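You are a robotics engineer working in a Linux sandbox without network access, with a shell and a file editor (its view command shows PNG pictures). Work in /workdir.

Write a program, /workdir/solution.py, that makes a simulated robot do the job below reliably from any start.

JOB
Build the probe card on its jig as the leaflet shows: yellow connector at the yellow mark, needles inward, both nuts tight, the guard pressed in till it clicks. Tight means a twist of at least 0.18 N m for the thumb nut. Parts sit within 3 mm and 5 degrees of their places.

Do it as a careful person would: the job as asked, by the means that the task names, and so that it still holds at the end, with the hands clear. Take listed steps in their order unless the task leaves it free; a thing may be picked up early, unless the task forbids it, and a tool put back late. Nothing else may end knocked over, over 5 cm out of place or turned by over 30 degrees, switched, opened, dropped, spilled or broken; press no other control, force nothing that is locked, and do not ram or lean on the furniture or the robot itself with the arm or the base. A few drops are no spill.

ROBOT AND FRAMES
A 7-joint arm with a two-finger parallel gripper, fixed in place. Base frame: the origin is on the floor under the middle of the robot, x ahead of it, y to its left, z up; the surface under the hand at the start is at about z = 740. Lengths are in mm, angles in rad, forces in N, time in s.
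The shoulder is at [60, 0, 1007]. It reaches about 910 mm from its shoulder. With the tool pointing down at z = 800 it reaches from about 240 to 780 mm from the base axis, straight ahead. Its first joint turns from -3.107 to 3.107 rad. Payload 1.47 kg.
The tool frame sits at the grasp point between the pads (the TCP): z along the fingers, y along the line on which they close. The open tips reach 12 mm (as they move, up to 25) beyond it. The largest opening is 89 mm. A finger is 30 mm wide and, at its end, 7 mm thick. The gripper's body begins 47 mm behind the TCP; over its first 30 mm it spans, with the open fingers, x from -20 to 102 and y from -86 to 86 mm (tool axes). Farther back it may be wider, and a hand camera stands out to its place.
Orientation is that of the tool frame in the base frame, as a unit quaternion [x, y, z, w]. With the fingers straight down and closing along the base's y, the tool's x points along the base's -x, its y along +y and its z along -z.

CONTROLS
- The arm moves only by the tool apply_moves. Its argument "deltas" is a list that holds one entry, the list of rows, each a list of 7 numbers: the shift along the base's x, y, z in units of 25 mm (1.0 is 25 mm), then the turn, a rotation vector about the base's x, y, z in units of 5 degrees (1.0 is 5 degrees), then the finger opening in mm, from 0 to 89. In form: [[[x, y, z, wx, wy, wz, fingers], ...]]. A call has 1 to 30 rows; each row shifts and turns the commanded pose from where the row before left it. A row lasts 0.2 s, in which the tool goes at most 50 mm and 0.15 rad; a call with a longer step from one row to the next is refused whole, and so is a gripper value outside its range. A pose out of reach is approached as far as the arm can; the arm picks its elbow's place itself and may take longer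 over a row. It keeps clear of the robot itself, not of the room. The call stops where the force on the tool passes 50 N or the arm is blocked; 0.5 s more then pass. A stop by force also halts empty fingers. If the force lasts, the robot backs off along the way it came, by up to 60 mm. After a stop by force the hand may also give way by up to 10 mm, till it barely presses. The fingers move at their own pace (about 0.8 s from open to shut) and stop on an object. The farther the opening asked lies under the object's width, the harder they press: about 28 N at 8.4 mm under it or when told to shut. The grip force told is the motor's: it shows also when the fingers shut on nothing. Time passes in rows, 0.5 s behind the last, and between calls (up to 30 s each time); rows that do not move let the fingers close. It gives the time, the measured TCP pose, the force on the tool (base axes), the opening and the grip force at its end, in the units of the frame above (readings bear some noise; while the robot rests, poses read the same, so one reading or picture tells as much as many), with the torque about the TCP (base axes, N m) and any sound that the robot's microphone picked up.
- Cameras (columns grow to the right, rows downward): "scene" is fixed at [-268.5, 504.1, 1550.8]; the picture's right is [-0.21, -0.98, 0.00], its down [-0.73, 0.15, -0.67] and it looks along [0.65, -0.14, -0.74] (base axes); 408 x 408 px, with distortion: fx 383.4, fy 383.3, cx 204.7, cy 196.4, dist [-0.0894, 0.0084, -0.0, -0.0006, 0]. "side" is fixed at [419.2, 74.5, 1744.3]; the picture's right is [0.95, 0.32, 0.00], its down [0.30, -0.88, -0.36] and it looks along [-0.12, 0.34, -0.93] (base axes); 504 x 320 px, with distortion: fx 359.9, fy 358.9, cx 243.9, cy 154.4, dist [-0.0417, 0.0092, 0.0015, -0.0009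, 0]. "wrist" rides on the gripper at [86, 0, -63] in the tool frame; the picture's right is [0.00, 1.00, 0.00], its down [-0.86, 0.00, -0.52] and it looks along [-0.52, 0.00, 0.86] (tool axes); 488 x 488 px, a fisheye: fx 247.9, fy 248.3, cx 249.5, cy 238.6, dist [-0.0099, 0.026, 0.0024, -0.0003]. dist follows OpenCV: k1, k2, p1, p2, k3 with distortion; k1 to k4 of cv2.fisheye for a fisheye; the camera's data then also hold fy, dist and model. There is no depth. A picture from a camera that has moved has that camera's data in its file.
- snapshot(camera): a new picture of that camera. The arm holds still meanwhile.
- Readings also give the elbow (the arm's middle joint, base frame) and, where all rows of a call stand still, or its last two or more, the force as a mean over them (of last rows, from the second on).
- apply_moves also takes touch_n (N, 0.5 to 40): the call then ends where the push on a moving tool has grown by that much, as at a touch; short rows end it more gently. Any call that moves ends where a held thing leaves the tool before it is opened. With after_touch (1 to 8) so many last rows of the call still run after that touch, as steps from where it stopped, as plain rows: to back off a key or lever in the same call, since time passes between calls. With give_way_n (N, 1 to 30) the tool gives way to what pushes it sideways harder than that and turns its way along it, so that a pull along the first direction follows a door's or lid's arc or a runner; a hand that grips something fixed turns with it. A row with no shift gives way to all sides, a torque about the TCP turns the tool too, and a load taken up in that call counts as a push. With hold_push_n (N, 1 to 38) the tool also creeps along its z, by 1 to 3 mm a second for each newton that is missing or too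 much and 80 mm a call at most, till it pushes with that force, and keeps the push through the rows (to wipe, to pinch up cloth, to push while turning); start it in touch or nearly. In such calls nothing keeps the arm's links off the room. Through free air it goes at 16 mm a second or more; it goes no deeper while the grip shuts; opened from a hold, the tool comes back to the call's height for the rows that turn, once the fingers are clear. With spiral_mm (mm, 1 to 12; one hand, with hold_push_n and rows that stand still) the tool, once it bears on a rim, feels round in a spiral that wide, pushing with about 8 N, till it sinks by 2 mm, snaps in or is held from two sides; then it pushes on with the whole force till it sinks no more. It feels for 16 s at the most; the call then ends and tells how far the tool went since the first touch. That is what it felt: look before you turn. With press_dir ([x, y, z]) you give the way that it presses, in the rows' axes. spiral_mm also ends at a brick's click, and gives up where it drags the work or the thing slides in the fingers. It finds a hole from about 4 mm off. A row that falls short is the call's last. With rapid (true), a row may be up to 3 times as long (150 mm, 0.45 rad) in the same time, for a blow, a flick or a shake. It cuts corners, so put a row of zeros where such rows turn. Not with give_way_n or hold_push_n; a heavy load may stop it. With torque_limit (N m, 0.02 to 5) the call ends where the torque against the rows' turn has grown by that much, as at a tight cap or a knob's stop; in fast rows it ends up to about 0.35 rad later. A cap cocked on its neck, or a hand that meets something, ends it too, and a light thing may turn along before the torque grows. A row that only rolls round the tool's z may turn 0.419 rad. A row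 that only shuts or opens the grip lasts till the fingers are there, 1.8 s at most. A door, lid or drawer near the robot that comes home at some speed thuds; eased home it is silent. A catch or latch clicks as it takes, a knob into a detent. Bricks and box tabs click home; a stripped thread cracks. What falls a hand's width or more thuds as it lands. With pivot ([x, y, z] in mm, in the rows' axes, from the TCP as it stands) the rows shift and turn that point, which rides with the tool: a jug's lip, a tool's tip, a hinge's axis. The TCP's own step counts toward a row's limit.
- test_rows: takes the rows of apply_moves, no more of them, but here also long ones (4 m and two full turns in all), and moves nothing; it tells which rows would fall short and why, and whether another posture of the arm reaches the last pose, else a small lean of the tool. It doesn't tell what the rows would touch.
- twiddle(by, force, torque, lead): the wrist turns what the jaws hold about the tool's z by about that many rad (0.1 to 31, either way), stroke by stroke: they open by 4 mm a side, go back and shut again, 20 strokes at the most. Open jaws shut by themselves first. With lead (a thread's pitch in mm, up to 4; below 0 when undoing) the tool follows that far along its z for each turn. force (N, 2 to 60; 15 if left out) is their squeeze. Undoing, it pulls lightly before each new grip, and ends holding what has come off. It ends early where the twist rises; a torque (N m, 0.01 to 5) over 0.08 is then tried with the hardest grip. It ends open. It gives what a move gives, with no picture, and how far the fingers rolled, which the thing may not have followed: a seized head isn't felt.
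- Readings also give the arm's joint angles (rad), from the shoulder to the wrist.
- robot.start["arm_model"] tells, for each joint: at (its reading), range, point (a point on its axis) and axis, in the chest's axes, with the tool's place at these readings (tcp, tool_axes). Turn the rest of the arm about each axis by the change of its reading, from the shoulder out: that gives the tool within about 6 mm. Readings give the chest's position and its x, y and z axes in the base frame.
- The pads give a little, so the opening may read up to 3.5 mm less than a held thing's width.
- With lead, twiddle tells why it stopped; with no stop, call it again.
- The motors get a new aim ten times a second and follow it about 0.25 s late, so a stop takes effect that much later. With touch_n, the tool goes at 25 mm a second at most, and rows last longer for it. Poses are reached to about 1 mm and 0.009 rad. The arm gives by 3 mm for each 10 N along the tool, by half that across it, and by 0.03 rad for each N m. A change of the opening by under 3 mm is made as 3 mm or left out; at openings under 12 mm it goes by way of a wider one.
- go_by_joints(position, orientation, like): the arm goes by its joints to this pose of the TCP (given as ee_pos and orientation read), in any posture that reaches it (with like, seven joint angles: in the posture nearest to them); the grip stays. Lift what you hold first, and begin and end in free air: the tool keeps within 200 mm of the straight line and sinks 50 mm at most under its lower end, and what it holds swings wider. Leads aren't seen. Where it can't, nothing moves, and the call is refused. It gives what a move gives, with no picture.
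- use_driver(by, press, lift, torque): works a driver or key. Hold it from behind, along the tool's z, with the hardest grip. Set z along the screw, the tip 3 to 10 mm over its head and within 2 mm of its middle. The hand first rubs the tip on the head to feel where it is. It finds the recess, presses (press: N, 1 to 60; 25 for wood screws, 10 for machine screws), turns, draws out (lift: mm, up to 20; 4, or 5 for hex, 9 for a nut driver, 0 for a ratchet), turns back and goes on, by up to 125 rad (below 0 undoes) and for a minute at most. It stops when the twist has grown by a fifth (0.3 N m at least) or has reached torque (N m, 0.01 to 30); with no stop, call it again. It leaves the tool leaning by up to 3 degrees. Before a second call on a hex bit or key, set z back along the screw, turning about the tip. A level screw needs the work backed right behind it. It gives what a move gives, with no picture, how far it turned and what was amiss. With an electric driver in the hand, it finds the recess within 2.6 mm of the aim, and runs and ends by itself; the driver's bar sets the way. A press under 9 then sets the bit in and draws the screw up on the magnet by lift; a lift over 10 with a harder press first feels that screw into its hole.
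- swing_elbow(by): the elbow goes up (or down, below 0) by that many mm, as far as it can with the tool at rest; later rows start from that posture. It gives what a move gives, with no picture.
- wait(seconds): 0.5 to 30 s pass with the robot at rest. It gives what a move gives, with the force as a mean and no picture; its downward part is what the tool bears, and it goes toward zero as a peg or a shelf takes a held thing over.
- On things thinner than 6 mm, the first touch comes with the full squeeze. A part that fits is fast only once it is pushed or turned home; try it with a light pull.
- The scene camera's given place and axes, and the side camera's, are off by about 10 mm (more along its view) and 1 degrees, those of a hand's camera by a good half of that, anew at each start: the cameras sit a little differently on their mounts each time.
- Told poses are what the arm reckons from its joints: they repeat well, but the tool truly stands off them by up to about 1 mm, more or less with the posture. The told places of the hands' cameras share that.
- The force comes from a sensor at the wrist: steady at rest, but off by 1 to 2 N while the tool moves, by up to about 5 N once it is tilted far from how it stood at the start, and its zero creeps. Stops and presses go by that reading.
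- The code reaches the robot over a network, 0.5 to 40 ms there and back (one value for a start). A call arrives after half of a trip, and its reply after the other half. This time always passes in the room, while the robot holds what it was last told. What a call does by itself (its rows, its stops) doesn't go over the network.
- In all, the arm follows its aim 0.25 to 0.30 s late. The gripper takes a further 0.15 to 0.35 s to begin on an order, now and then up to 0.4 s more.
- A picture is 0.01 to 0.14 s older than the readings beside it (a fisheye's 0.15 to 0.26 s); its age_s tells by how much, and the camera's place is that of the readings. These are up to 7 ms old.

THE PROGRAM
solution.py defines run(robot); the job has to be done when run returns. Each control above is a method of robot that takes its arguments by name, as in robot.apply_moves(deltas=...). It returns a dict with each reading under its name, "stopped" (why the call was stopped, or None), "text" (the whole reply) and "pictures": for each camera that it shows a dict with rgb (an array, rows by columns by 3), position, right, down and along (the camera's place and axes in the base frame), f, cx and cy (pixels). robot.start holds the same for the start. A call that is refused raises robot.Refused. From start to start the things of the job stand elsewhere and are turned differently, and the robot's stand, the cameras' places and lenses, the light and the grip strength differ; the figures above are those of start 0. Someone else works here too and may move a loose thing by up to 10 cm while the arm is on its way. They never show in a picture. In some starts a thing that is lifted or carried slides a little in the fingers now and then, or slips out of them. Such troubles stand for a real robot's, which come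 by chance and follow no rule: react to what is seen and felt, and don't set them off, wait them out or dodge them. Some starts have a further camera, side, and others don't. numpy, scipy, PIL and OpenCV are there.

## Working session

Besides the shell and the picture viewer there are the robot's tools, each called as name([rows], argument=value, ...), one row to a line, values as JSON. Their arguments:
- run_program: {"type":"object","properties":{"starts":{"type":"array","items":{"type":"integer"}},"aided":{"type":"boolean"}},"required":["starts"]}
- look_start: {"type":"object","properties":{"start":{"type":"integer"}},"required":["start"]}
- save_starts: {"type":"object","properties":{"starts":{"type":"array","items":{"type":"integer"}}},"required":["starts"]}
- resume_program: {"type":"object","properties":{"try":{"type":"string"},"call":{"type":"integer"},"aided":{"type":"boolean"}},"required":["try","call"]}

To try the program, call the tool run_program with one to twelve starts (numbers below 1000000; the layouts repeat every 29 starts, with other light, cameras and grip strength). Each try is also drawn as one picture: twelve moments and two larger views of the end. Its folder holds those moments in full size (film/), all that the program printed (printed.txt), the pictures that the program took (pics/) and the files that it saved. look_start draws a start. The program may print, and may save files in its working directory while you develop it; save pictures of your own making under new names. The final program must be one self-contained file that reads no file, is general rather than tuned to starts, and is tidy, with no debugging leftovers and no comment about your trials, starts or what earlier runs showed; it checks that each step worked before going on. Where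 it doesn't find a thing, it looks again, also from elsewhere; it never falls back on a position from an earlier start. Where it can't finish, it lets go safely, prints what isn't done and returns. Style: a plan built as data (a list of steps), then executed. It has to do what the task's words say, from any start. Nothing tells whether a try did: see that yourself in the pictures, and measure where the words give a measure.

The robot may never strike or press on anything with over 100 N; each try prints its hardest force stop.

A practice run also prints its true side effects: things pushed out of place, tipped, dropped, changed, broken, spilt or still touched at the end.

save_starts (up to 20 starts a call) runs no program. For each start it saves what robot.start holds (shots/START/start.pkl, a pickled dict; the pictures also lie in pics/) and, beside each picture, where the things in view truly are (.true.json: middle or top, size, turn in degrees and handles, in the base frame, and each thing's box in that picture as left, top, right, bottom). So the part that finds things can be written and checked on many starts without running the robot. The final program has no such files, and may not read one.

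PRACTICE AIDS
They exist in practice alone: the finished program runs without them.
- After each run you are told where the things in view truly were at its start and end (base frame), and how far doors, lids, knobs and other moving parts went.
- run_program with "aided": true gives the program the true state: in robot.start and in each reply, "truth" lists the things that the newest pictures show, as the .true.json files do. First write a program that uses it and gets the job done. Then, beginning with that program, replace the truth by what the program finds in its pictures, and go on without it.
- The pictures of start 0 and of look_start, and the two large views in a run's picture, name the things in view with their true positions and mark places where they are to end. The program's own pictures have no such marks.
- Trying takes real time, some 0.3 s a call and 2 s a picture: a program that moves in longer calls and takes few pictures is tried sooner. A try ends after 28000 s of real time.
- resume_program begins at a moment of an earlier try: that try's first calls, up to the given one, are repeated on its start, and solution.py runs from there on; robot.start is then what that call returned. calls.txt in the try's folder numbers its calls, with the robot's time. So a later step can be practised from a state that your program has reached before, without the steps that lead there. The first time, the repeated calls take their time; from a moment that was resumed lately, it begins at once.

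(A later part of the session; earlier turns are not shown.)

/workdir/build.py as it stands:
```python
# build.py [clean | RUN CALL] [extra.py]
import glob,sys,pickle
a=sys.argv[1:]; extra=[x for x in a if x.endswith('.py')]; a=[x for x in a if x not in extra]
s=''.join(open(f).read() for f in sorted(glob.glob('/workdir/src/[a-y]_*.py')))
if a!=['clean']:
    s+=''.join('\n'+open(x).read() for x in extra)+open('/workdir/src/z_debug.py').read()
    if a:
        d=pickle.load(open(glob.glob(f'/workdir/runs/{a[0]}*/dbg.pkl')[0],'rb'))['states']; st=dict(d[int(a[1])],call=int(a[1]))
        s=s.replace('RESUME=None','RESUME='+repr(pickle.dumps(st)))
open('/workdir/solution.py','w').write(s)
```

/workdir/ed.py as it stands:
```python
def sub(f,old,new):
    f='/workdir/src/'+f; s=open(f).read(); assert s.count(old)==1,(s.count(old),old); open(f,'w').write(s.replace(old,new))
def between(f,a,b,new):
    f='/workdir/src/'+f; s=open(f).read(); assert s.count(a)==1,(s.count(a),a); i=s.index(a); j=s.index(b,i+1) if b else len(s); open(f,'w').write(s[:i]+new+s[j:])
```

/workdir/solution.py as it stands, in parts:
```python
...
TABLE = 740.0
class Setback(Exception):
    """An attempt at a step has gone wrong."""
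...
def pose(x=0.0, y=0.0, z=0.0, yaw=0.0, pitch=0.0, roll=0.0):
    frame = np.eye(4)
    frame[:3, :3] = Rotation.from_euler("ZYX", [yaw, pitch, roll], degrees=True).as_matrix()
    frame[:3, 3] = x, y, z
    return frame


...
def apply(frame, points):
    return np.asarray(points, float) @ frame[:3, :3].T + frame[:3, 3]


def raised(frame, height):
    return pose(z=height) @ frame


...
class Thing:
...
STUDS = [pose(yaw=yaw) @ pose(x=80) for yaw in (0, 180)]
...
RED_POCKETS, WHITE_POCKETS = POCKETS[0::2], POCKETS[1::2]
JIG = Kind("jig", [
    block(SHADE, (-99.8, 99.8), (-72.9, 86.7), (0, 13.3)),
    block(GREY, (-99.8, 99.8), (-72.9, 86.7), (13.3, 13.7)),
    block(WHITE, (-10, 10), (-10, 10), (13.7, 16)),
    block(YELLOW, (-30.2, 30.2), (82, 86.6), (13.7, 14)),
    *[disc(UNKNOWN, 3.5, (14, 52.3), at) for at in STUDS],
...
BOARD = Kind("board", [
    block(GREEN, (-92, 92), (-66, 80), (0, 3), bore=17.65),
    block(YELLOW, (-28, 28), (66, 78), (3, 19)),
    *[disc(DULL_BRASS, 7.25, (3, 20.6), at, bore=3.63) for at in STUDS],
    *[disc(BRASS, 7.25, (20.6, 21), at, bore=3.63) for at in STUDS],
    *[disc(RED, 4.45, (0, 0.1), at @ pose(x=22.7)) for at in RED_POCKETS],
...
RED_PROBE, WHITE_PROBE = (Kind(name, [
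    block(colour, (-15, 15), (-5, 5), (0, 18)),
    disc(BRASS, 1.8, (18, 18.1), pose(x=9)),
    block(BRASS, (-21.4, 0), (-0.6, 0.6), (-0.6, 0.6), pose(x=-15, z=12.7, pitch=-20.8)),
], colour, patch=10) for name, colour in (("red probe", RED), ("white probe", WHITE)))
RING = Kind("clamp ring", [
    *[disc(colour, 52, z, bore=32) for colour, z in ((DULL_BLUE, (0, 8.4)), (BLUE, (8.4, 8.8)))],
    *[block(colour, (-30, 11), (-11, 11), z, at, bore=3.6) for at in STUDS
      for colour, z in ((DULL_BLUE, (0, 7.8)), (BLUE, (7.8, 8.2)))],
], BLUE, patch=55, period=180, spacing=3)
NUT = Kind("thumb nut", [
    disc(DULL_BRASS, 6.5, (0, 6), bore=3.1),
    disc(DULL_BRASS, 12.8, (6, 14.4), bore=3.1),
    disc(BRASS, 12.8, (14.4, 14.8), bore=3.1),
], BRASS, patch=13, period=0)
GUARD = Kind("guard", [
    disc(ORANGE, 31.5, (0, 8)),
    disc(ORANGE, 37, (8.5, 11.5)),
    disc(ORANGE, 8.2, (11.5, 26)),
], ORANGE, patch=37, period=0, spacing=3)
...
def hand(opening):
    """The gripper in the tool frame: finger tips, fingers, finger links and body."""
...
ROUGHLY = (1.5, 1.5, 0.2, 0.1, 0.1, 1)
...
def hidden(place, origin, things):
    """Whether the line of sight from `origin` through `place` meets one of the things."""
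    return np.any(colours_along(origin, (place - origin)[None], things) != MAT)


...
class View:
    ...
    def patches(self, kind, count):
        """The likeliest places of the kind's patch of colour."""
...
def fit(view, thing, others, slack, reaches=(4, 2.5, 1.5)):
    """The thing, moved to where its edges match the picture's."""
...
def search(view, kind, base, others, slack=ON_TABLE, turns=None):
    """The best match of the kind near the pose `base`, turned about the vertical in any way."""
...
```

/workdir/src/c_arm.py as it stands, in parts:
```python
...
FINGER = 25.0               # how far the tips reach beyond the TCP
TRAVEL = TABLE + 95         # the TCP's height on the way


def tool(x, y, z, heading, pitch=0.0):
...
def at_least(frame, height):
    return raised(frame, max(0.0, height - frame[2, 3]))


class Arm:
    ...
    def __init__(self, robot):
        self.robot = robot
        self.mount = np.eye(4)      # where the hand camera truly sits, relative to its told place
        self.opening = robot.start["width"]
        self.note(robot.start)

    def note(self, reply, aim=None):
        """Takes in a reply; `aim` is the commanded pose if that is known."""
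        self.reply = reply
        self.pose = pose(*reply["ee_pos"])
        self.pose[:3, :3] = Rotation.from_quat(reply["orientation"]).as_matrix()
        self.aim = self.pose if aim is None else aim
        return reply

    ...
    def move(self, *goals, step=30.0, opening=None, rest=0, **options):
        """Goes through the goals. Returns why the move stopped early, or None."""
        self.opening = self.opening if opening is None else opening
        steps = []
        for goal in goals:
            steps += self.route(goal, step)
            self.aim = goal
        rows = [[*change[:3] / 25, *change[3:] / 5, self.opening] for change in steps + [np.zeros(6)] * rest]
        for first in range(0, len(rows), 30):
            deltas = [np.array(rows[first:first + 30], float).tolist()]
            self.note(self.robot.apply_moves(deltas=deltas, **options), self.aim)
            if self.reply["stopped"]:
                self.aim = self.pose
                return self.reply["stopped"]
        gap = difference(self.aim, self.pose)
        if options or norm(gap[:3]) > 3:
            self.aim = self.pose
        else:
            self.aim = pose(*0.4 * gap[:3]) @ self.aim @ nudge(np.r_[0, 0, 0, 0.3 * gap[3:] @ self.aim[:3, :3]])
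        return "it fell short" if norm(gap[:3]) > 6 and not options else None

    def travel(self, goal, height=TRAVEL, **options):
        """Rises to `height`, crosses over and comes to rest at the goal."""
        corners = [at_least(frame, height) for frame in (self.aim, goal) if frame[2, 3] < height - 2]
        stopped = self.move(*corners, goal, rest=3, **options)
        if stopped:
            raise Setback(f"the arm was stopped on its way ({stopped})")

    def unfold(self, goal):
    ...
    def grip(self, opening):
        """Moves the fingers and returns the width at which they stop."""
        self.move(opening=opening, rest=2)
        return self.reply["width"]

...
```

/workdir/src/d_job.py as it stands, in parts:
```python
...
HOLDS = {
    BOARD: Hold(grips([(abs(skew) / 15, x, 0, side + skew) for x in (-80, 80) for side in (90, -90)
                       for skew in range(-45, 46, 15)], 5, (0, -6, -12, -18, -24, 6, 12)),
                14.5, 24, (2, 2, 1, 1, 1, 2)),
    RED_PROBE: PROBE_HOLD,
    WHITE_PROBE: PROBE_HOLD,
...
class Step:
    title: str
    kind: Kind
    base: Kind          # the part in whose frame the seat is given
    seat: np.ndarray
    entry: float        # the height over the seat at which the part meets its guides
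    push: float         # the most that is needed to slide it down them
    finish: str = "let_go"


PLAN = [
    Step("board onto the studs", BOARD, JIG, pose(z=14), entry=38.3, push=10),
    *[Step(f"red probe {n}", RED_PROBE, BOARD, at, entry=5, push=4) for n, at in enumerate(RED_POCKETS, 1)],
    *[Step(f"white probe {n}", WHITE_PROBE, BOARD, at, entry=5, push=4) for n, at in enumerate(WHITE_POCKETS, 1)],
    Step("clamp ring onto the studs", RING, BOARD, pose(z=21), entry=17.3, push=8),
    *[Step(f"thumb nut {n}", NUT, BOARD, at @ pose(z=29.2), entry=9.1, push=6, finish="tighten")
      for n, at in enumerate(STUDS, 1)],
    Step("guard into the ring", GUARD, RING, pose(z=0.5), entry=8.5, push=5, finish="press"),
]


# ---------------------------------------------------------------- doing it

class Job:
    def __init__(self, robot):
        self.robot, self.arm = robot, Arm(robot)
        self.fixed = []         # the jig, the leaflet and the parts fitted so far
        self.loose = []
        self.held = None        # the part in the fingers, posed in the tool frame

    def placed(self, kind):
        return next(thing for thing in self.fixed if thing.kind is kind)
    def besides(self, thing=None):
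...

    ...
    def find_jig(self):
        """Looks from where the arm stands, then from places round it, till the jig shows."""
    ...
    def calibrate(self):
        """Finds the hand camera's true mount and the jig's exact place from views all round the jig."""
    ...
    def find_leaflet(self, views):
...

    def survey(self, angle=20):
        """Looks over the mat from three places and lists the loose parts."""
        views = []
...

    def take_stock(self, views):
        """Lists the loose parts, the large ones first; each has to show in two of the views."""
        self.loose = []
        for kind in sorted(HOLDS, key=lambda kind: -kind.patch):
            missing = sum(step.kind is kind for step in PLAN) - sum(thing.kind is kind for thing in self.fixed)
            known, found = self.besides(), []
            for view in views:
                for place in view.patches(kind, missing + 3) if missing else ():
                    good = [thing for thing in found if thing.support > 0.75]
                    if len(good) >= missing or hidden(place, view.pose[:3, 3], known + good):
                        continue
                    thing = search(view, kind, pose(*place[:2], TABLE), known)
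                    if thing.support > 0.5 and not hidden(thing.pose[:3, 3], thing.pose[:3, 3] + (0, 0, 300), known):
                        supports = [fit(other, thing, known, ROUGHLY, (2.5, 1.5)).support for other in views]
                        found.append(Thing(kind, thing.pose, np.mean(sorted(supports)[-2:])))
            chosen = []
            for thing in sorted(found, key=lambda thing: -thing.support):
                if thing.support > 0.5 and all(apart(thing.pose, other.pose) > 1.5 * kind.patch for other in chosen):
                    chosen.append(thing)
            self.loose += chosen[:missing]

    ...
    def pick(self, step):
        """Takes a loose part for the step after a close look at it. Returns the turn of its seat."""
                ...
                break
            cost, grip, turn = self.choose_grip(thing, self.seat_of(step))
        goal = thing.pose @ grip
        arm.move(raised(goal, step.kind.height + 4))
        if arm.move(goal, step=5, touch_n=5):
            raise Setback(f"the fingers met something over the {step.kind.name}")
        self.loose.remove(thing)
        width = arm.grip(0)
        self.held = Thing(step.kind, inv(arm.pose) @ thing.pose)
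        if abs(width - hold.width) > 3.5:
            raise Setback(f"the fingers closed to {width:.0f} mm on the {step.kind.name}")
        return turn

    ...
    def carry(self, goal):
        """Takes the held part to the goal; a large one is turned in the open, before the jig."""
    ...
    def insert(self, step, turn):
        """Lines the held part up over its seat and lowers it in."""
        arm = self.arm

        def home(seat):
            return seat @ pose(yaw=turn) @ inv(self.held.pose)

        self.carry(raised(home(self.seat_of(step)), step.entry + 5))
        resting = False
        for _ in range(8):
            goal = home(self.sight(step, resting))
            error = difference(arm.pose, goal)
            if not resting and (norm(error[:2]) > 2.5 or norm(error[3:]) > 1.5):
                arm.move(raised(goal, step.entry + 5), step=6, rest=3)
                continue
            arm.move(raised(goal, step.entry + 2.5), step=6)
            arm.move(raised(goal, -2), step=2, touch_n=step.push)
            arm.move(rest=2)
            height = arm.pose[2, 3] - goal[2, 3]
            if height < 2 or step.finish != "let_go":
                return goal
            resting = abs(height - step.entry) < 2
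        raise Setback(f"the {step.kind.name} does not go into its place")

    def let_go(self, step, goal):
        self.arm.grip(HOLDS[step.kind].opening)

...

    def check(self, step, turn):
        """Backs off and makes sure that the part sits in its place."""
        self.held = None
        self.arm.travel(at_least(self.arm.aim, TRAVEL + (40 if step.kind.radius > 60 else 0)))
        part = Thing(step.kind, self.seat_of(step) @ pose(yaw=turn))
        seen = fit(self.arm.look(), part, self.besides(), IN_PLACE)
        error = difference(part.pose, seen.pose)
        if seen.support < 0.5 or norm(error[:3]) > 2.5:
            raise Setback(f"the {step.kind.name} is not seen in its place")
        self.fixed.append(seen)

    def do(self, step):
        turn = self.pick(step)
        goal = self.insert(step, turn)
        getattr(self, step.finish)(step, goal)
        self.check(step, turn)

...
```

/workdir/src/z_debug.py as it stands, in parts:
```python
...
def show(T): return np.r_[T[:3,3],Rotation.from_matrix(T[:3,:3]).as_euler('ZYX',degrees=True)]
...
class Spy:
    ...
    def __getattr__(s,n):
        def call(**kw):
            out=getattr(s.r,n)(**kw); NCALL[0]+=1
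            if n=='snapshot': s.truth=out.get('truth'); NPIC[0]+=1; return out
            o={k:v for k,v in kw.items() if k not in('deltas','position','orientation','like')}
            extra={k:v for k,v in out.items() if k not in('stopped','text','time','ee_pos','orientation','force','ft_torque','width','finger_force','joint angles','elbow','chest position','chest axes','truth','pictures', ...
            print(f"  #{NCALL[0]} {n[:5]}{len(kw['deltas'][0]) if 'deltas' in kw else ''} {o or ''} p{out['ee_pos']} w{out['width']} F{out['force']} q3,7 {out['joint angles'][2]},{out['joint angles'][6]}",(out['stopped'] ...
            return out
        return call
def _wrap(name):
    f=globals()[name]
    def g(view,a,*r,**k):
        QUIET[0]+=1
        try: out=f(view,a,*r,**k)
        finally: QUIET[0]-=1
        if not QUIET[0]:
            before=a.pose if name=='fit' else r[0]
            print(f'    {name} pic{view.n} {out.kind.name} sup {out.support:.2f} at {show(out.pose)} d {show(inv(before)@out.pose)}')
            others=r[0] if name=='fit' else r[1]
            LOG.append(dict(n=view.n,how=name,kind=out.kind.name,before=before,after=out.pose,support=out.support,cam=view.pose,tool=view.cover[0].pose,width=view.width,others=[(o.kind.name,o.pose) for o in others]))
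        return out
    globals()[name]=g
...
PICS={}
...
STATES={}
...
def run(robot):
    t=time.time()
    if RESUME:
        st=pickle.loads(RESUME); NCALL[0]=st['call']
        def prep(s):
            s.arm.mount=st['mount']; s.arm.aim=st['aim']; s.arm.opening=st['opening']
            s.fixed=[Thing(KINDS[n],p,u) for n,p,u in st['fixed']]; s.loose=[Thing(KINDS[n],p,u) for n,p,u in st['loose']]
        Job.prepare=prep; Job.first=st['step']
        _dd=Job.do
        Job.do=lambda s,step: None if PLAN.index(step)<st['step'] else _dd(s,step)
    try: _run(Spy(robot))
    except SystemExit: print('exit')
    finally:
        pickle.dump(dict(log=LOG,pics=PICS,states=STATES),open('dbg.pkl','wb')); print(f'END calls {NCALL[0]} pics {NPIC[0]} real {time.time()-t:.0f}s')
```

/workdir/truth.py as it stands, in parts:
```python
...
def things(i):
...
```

```bash
cd /workdir && ls runs; tail -70 runs/015_start0/printed.txt | cut -c1-330; ls runs/015_start0 runs/015_start0/pics | head -60
```

```text
002_start1
004_start0
005_start0
006_start0
007_start0
008_start0
009_start0
010_start0
011_start0
012_start0
013_start0
014_start0
015_start0
== guard into the ring after call 186 t=623.1
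  choose_grip 0.7s (np.float64(0.0), array([  0.,   0.,  39.,  60.,   0., 180.]), 210)
  #187 apply10  p[285.7, 361.4, 825.1] w30.5 F[0.0, 0.3, 0.1] q3,7 0.45,-0.007  
    search pic188 guard sup 0.96 at [288.61 359.18 739.99   3.05  -0.     0.  ] d [ 3.68 -1.84 -0.    1.88 -0.    0.01]
  #189 apply1  p[287.9, 359.4, 808.9] w30.5 F[-0.1, 0.2, 0.1] q3,7 0.44,0.019  
  #190 apply6 {'touch_n': 5} p[288.2, 359.1, 779.2] w30.5 F[0.2, 0.3, 0.1] q3,7 0.412,0.072  
  #191 apply2  p[288.2, 359.1, 779.2] w17.6 F[0.2, 0.2, 0.1] q3,7 0.412,0.072  
  #192 apply18  p[401.0, 460.0, 827.8] w17.6 F[0.1, 0.2, -0.1] q3,7 0.339,0.297  
    fit pic193 clamp ring sup 0.87 at [401.19 460.18 774.83 134.85   0.04   0.05] d [ 0.1   0.12 -0.07  0.17 -0.04  0.03]
    fit pic193 guard sup 0.94 at [401.49 459.92 788.4  -15.11   0.11  -0.35] d [ 0.18  0.23 -0.19 -0.   -0.03  0.01]
  #194 apply1  p[401.0, 459.9, 825.5] w17.6 F[0.1, 0.2, -0.2] q3,7 0.337,0.298  
  #195 apply7 {'touch_n': 5} p[401.3, 460.6, 817.5] w17.6 F[0.1, 1.0, 1.0] q3,7 0.333,0.302 stopped in row 7: the force on the tool changed by as much as was asked; the commanded pos 
  #196 apply2  p[401.3, 460.6, 817.6] w17.6 F[0.1, 0.8, 0.7] q3,7 0.333,0.302  
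  #197 apply3  p[401.2, 460.4, 817.5] w17.6 F[0.6, 2.6, 1.9] q3,7 0.333,0.3  
2.7726406581737137  axes: [[1.0, 0.0, 0.0], [0.0, 1.0, 0.0], [0.0, 0.0, 1.0]]
  #198 apply3  p[401.4, 460.6, 817.4] w17.6 F[-0.8, 0.2, 6.1] q3,7 0.333,0.302  
2.672640658173691  axes: [[1.0, 0.0, 0.0001], [0.0, 1.0, 0.0001], [-0.0001, -0.0001, 1.0]]
  #199 apply3  p[401.3, 460.5, 817.4] w17.6 F[0.3, 0.8, 6.9] q3,7 0.333,0.302  
2.672640658173691  axes: [[1.0, 0.0, 0.0001], [0.0, 1.0, 0.0001], [-0.0001, -0.0001, 1.0]]
  #200 apply3  p[401.6, 460.6, 817.3] w17.6 F[-1.4, -0.2, 10.3] q3,7 0.333,0.302  
2.5726406581736683  axes: [[1.0, 0.0, 0.0002], [0.0, 1.0, 0.0002], [-0.0002, -0.0002, 1.0]]
  #201 apply3  p[401.7, 460.9, 817.3] w17.6 F[-0.8, -0.8, 11.7] q3,7 0.332,0.304  
2.5726406581736683  axes: [[1.0, 0.0, 0.0002], [0.0, 1.0, 0.0002], [-0.0002, -0.0002, 1.0]]
  #202 apply3  p[401.2, 461.1, 816.6] w17.6 F[-2.5, -2.7, 14.0] q3,7 0.332,0.304  {'heard': 'snap'}
1.8726406581737365  axes: [[1.0, 0.0, 0.0002], [0.0, 1.0, 0.0003], [-0.0002, -0.0003, 1.0]]
heard: snap
  #203 apply3  p[401.2, 461.1, 816.6] w17.6 F[-3.8, -3.4, 15.8] q3,7 0.332,0.304  
1.8726406581737365  axes: [[1.0, 0.0, 0.0003], [0.0, 1.0, 0.0003], [-0.0003, -0.0003, 1.0]]
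  #204 apply3  p[401.2, 461.1, 816.6] w17.6 F[-4.8, -5.1, 19.3] q3,7 0.332,0.304  
1.8726406581737365  axes: [[1.0, 0.0, 0.0004], [0.0, 1.0, 0.0004], [-0.0004, -0.0004, 1.0]]
  #205 apply3  p[401.2, 461.1, 816.5] w17.6 F[-5.2, -5.8, 20.9] q3,7 0.332,0.304  
1.7726406581737137  axes: [[1.0, 0.0, 0.0004], [0.0, 1.0, 0.0005], [-0.0004, -0.0005, 1.0]]
  #206 apply3  p[401.7, 461.5, 815.0] w17.6 F[-4.9, -5.5, 21.4] q3,7 0.332,0.304  
0.27264065817371375  axes: [[1.0, 0.0, 0.0004], [0.0, 1.0, 0.0005], [-0.0004, -0.0005, 1.0]]
  #207 apply3  p[401.8, 461.5, 814.3] w17.6 F[-3.7, -4.2, 21.7] q3,7 0.33,0.305  
-0.42735934182633173  axes: [[1.0, 0.0, 0.0004], [0.0, 1.0, 0.0004], [-0.0004, -0.0004, 1.0]]
  #208 apply3  p[402.1, 461.7, 813.5] w17.6 F[-3.7, -4.2, 21.9] q3,7 0.33,0.307  
-1.2273593418262863  axes: [[1.0, 0.0, 0.0004], [0.0, 1.0, 0.0004], [-0.0004, -0.0004, 1.0]]
  #209 apply3  p[402.1, 462.0, 812.8] w18.1 F[-4.1, -4.9, 23.4] q3,7 0.33,0.307  
-1.9273593418263317  axes: [[1.0, 0.0, 0.0004], [0.0, 1.0, 0.0005], [-0.0004, -0.0005, 1.0]]
  #210 apply3  p[402.1, 462.0, 812.7] w18.1 F[-5.5, -6.7, 26.7] q3,7 0.33,0.305  
-2.027359341826241  axes: [[1.0, 0.0, 0.0005], [0.0, 1.0, 0.0006], [-0.0005, -0.0006, 1.0]]
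  #211 apply2  p[402.1, 461.9, 812.6] w29.7 F[0.0, 0.3, 0.3] q3,7 0.33,0.305  
  #212 apply5  p[400.7, 460.2, 819.8] w29.7 F[-0.1, 0.4, 0.1] q3,7 0.333,0.304  
END calls 212 pics 5 real 255s
Traceback (most recent call last):
  File "solution.py", line 929, in run
    try: _run(Spy(robot))
         ~~~~^^^^^^^^^^^^
  File "solution.py", line 855, in run
    job.do(step)
    ~~~~~~^^^^^^
  File "solution.py", line 928, in <lambda>
    Job.do=lambda s,step: None if PLAN.index(step)<st['step'] else _dd(s,step)
                                                                   ~~~^^^^^^^^
  File "solution.py", line 915, in _d
    return _do(s,step)
  File "solution.py", line 842, in do
    self.check(step, turn)
    ~~~~~~~~~~^^^^^^^^^^^^
  File "solution.py", line 830, in check
    self.arm.travel(at_least(self.arm.aim, TRAVEL + (40 if step.kind.radius > 60 else 0)))
    ~~~~~~~~~~~~~~~^^^^^^^^^^^^^^^^^^^^^^^^^^^^^^^^^^^^^^^^^^^^^^^^^^^^^^^^^^^^^^^^^^^^^^^
  File "solution.py", line 518, in travel
    raise Setback(f"the arm was stopped on its way ({stopped})")
<run_path>.Setback: the arm was stopped on its way (it fell short)
runs/015_start0:
calls.txt
dbg.pkl
film
film.png
pics
printed.txt
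solution.py

runs/015_start0/pics:
208_wrist.json
208_wrist.png
210_wrist.json
210_wrist.png
215_wrist.json
215_wrist.png
226_wrist.json
226_wrist.png
228_wrist.json
228_wrist.png
233_wrist.json
233_wrist.png
```

```bash
cd /workdir && cat truth.py; ls; nproc; free -g
```

```text
import json,numpy as np
def things(i):
    t={}
    for c in ('scene','wrist','side'):
        try: T=json.load(open(f'shots/{i}/pics/000_{c}.true.json'))['things']
        except Exception: continue
        for x in T: t[(x['name'],tuple(x['centre']))]=x
    return list(t.values())
ba.py
ba2.py
build.py
dev.py
ed.py
g1.py
g2.py
g3.py
g4.py
geo.py
j1.py
lib.py
mv.py
ov.py
pics
refit.py
runs
sheet.py
shots
solution.py
src
start0
t1.py
t2.py
tmp
truth.py
v1.py
v2.py
v3.py
2
               total        used        free      shared  buff/cache   available
Mem:               3           0           3           0           0           3
Swap:              0           0           0
```

```bash
cd /workdir && cat > tmp/e1.py <<'EOF'
from ed import *
sub('c_arm.py','''        self.opening = robot.start["width"]
''','''        self.opening = robot.start["width"]
        self.heard = ""
''')
sub('c_arm.py','''        self.reply = reply
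''','''        self.reply = reply
        self.heard += str(reply.get("heard") or "")
''')
sub('c_arm.py','''        return "it fell short" if norm(gap[:3]) > 6 and not options else None
''','''        return FELL_SHORT if norm(gap[:3]) > 6 and not options else None
''')
sub('c_arm.py','''TRAVEL = TABLE + 95         # the TCP's height on the way
''','''TRAVEL = TABLE + 95         # the TCP's height on the way
FELL_SHORT = "it fell short"
''')
sub('c_arm.py','''        stopped = self.move(*corners, goal, rest=3, **options)
''','''        stopped = self.move(*corners, goal, rest=3, **options)
        if stopped == FELL_SHORT:
            stopped = self.move(goal, rest=3, **options)
''')
between('d_job.py','''    entry: float ''','''# ---------------------------------------------------------------- doing it''','''    entry: float        # the height over the seat at which the part meets its guides
    push: float         # the most that is needed to slide it down them
    finish: str = "let_go"
    rest: float = 0.0   # the height over the seat at which it stops before it is finished


PLAN = [
    Step("board onto the studs", BOARD, JIG, pose(z=14), entry=38.3, push=10),
    *[Step(f"red probe {n}", RED_PROBE, BOARD, at, entry=5, push=4) for n, at in enumerate(RED_POCKETS, 1)],
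    *[Step(f"white probe {n}", WHITE_PROBE, BOARD, at, entry=5, push=4) for n, at in enumerate(WHITE_POCKETS, 1)],
    Step("clamp ring onto the studs", RING, BOARD, pose(z=21), entry=17.3, push=8),
    *[Step(f"thumb nut {n}", NUT, BOARD, at @ pose(z=29.2), entry=9.1, push=6, finish="tighten", rest=6.1)
      for n, at in enumerate(STUDS, 1)],
    Step("guard into the ring", GUARD, RING, pose(z=2.3), entry=6.5, push=5, finish="press", rest=0.9),
]
ATTEMPTS = 5


''')
sub('d_job.py','''        self.held = None        # the part in the fingers, posed in the tool frame
''','''        self.held = None        # the part in the fingers, posed in the tool frame
        self.taken_at = None    # the tool pose in which it was picked up
''')
between('d_job.py','''            known, found = self.besides(), []''','''            chosen = []''','''            known, found = self.besides(), []
            hints = [(view, place) for view in views if missing for place in view.patches(kind, missing + 3)]
            for view, place in sorted(hints, key=lambda hint: norm(hint[0].pose[:3, 3] - hint[1])):
                good = [thing for thing in found if thing.support > 0.75]
                if len(good) >= missing or hidden(place, view.pose[:3, 3], known + good):
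                    continue
                thing = search(view, kind, pose(*place[:2], TABLE), known)
                if thing.support > 0.5 and not hidden(thing.pose[:3, 3], thing.pose[:3, 3] + (0, 0, 300), known):
                    supports = [fit(other, thing, known, ROUGHLY, (2.5, 1.5)).support for other in views]
                    found.append(Thing(kind, thing.pose, np.mean(sorted(supports)[-2:])))
''')
sub('d_job.py','''        self.held = Thing(step.kind, inv(arm.pose) @ thing.pose)
''','''        self.held, self.taken_at = Thing(step.kind, inv(arm.pose) @ thing.pose), arm.pose
''')
sub('d_job.py','''            if height < 2 or step.finish != "let_go":
''','''            if height < step.rest + 1.7:
''')
between('d_job.py','''    def let_go(self''','''    def check(self''','''    def let_go(self):
        self.arm.grip(HOLDS[self.held.kind].opening)
        self.held = None

    def tighten(self):
        self.held = None
        for torque in (0.26,) * 6 + (0.21,) * 3:
            reply = self.arm.note(self.robot.twiddle(by=30, force=15, torque=torque, lead=1.0))
            self.arm.opening = reply["width"]
            if "torque asked for" in (reply["stopped"] or ""):
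                return
        raise Setback("the thumb nut does not get tight")

    def press(self):
        """Pushes the held part down, harder each time, till it is heard to click."""
        for push in (15, 22, 30, 36):
            self.arm.move(raised(self.arm.aim, -push), step=2, touch_n=push)
            self.arm.move(rest=2)
            if "snap" in self.arm.heard or "click" in self.arm.heard:
                return self.let_go()
        raise Setback(f"the {self.held.kind.name} does not click")

''')
sub('d_job.py','''        self.held = None
        self.arm.travel(at_least(self.arm.aim, TRAVEL + (40''','''        self.arm.travel(at_least(self.arm.aim, TRAVEL + (40''')
between('d_job.py','''    def do(self, step):''',None,'''    def put_back(self):
        """Sets a part that is still in the fingers down where it was taken, and lifts the hand."""
        arm = self.arm
        if self.held and arm.reply["width"] > 3:
            self.carry(raised(self.taken_at, 15))
            arm.move(raised(self.taken_at, -8), step=3, touch_n=4)
            self.let_go()
        self.held = None
        arm.travel(at_least(arm.aim, TRAVEL))

    def do(self, step):
        for attempt in range(ATTEMPTS):
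            try:
                if attempt:
                    self.put_back()
                    self.take_stock(self.survey((20, 100, -100, 60, -60)[attempt]))
                self.arm.heard = ""
                turn = self.pick(step)
                self.insert(step, turn)
                getattr(self, step.finish)()
                return self.check(step, turn)
            except Setback as setback:
                print(f"{step.title}: {setback}")
        raise Setback(f"given up after {ATTEMPTS} attempts")

    def prepare(self):
        self.find_jig()
        views = self.calibrate()
        self.find_leaflet(views[:1] + views[-1:])
        self.take_stock(self.survey() + views)


def run(robot):
    job, to_do = Job(robot), list(PLAN)
    try:
        job.prepare()
        while to_do:
            job.do(to_do[0])
            to_do.pop(0)
    except Setback as setback:
        print(f"Stopped: {setback}. Not done: {', '.join(step.title for step in to_do)}.")
        job.put_back()
''')
sub('d_job.py','''                return goal
''','''                return
''')
# debug: truth comparison
sub('z_debug.py','''            print(f'    {name} pic{view.n} {out.kind.name} sup {out.support:.2f} at {show(out.pose)} d {show(inv(before)@out.pose)}')
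''','''            print(f'    {name} pic{view.n} {out.kind.name} sup {out.support:.2f} at {show(out.pose)} d {show(inv(before)@out.pose)}',versus(out))
''')
sub('z_debug.py','''def _wrap(name):''','''TRUTH={}
def versus(t):
    T=TRUTH.get(NCALL[0])
    if not T: return ''
    T=T['things'] if isinstance(T,dict) else T
    key={'board':'board','jig':'jig','clamp ring':'ring','thumb nut':'nut','guard':'guard'}.get(t.kind.name,'probe')
    mid=apply(t.pose,{'board':(0,7,10.5),'clamp ring':(0,0,4.4),'thumb nut':(0,0,7.5),'guard':(0,0,13),'jig':(0,7,26)}.get(t.kind.name,(-10,0,9)))
    c=[x for x in T if key in x['name']]
    if not c: return 'no truth'
    x=min(c,key=lambda x:norm(np.array(x['centre'])-mid))
    return f"TRUE {(np.array(x['centre'])-mid)@t.pose[:3,:3]} "+str({k:v for k,v in x.items() if k not in('centre','box','name','size')})[:100]
def _wrap(name):''')
sub('z_debug.py','''s.truth=out.get('truth'); NPIC''','''s.truth=TRUTH[NCALL[0]]=out.get('truth'); NPIC''')
sub('z_debug.py','''pics=PICS,states=STATES)''','''pics=PICS,states=STATES,truth=TRUTH)''')
EOF
PYTHONPATH=. python3 tmp/e1.py && cat > tmp/nonut.py <<'EOF'
Job.tighten=Job.let_go
for _s in PLAN:
    if _s.kind is NUT: _s.seat=_s.seat@pose(z=6.1); _s.entry-=6.1; _s.rest=0
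EOF
python3 -c "
from truth import things
for t in things(0): print(t)"; python3 build.py tmp/nonut.py; python3 -m pyflakes solution.py 2>/dev/null | head
```

```text
{'name': 'probe board', 'centre': [244.0, 630.0, 751.0], 'size': [184.0, 146.0, 21.0], 'yaw': 54.0, 'tilt': 0, 'foot_top_z': [740.0, 761.0], 'box': [210, 68, 284, 129]}
{'name': 'red probe', 'centre': [186.0, 457.0, 749.0], 'size': [53.0, 10.0, 18.0], 'yaw': 35.0, 'tilt': 0, 'foot_top_z': [740.0, 758.0], 'box': [202, 133, 219, 142]}
{'name': 'white probe', 'centre': [416.0, 307.0, 749.0], 'size': [53.0, 10.0, 18.0], 'yaw': -152.0, 'tilt': 0, 'foot_top_z': [740.0, 758.0], 'box': [258, 206, 272, 212]}
{'name': 'red probe', 'centre': [191.0, 393.0, 749.0], 'size': [53.0, 10.0, 18.0], 'yaw': 49.0, 'tilt': 0, 'foot_top_z': [740.0, 758.0], 'box': [197, 151, 212, 161]}
{'name': 'white probe', 'centre': [430.0, 145.0, 749.0], 'size': [53.0, 10.0, 18.0], 'yaw': 131.0, 'tilt': 0, 'foot_top_z': [740.0, 758.0], 'box': [248, 257, 258, 277]}
{'name': 'red probe', 'centre': [154.0, 513.0, 749.0], 'size': [53.0, 10.0, 18.0], 'yaw': 33.0, 'tilt': 0, 'foot_top_z': [740.0, 758.0], 'box': [199, 114, 216, 122]}
{'name': 'white probe', 'centre': [419.0, 240.0, 749.0], 'size': [53.0, 10.0, 18.0], 'yaw': 8.0, 'tilt': 0, 'foot_top_z': [740.0, 758.0], 'box': [254, 229, 271, 236]}
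{'name': 'red probe', 'centre': [110.0, 547.0, 749.0], 'size': [53.0, 10.0, 18.0], 'yaw': 48.0, 'tilt': 0, 'foot_top_z': [740.0, 758.0], 'box': [191, 100, 206, 110]}
{'name': 'white probe', 'centre': [502.0, 185.0, 749.0], 'size': [53.0, 10.0, 18.0], 'yaw': -11.0, 'tilt': 0, 'foot_top_z': [740.0, 758.0], 'box': [276, 257, 295, 269]}
{'name': 'clamp ring', 'centre': [603.0, 313.0, 744.0], 'size': [182.0, 104.0, 9.0], 'yaw': -169.0, 'tilt': 0, 'foot_top_z': [740.0, 749.0], 'box': [299, 210, 366, 249]}
{'name': 'thumb nut', 'centre': [239.0, 436.0, 747.0], 'size': [26.0, 26.0, 15.0], 'yaw': 79.0, 'tilt': 0, 'foot_top_z': [740.0, 755.0], 'box': [220, 145, 228, 154]}
{'name': 'thumb nut', 'centre': [326.0, 275.0, 747.0], 'size': [26.0, 26.0, 15.0], 'yaw': 169.0, 'tilt': 0, 'foot_top_z': [740.0, 755.0]}
{'name': 'needle guard', 'centre': [290.0, 359.0, 753.0], 'size': [74.0, 74.0, 26.0], 'yaw': 116.0, 'tilt': 0, 'foot_top_z': [740.0, 766.0], 'box': [218, 166, 244, 189]}
```

View /workdir/runs/015_start0/film.png

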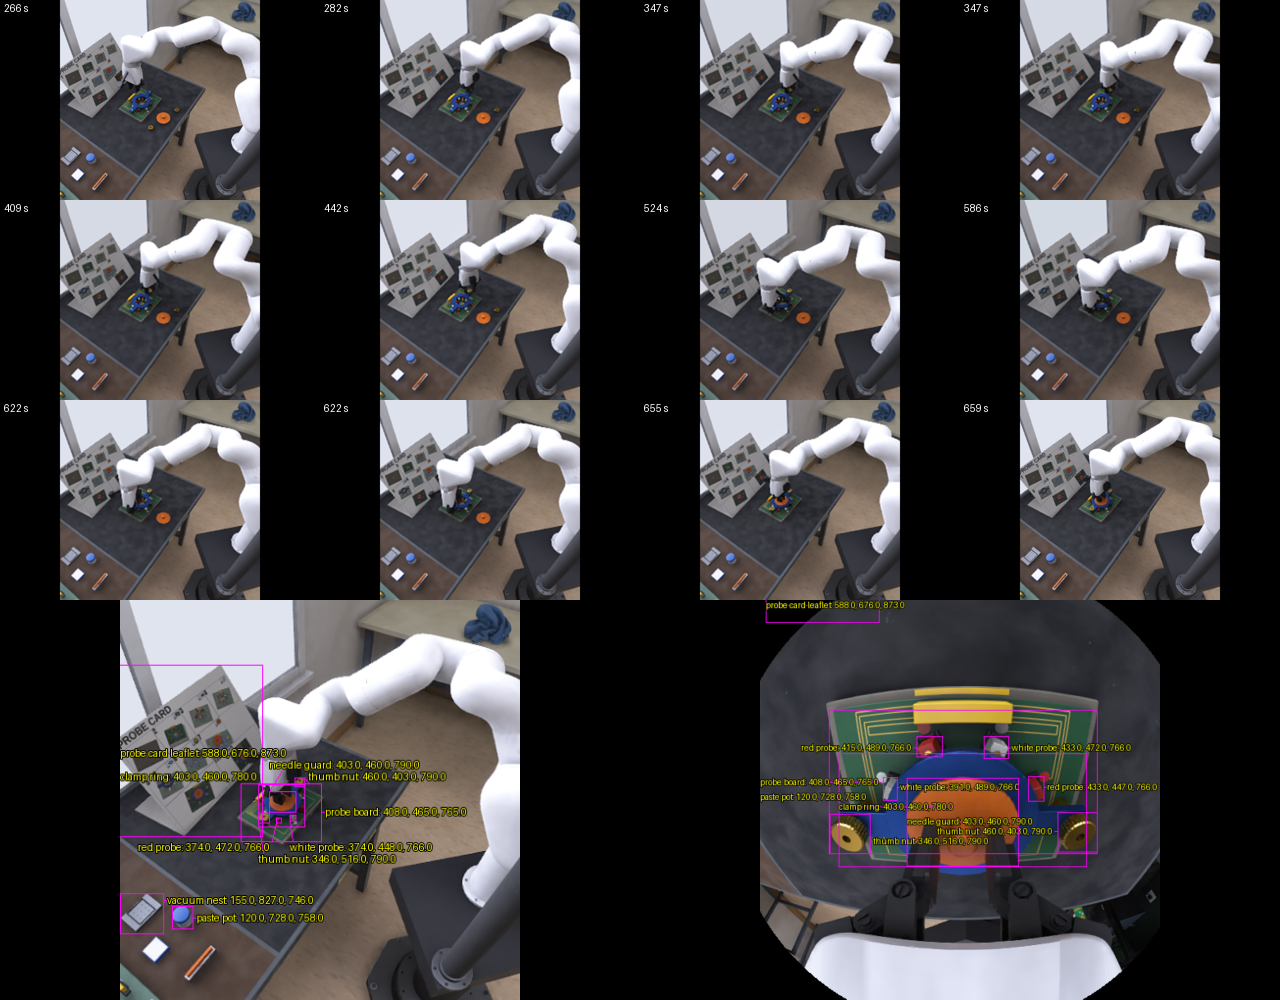

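```bash
cd /workdir && sed -i 's/(-10,0,9)/(-11.5,0,9)/' src/z_debug.py && python3 build.py tmp/nonut.py
```

```text
(no output)
```

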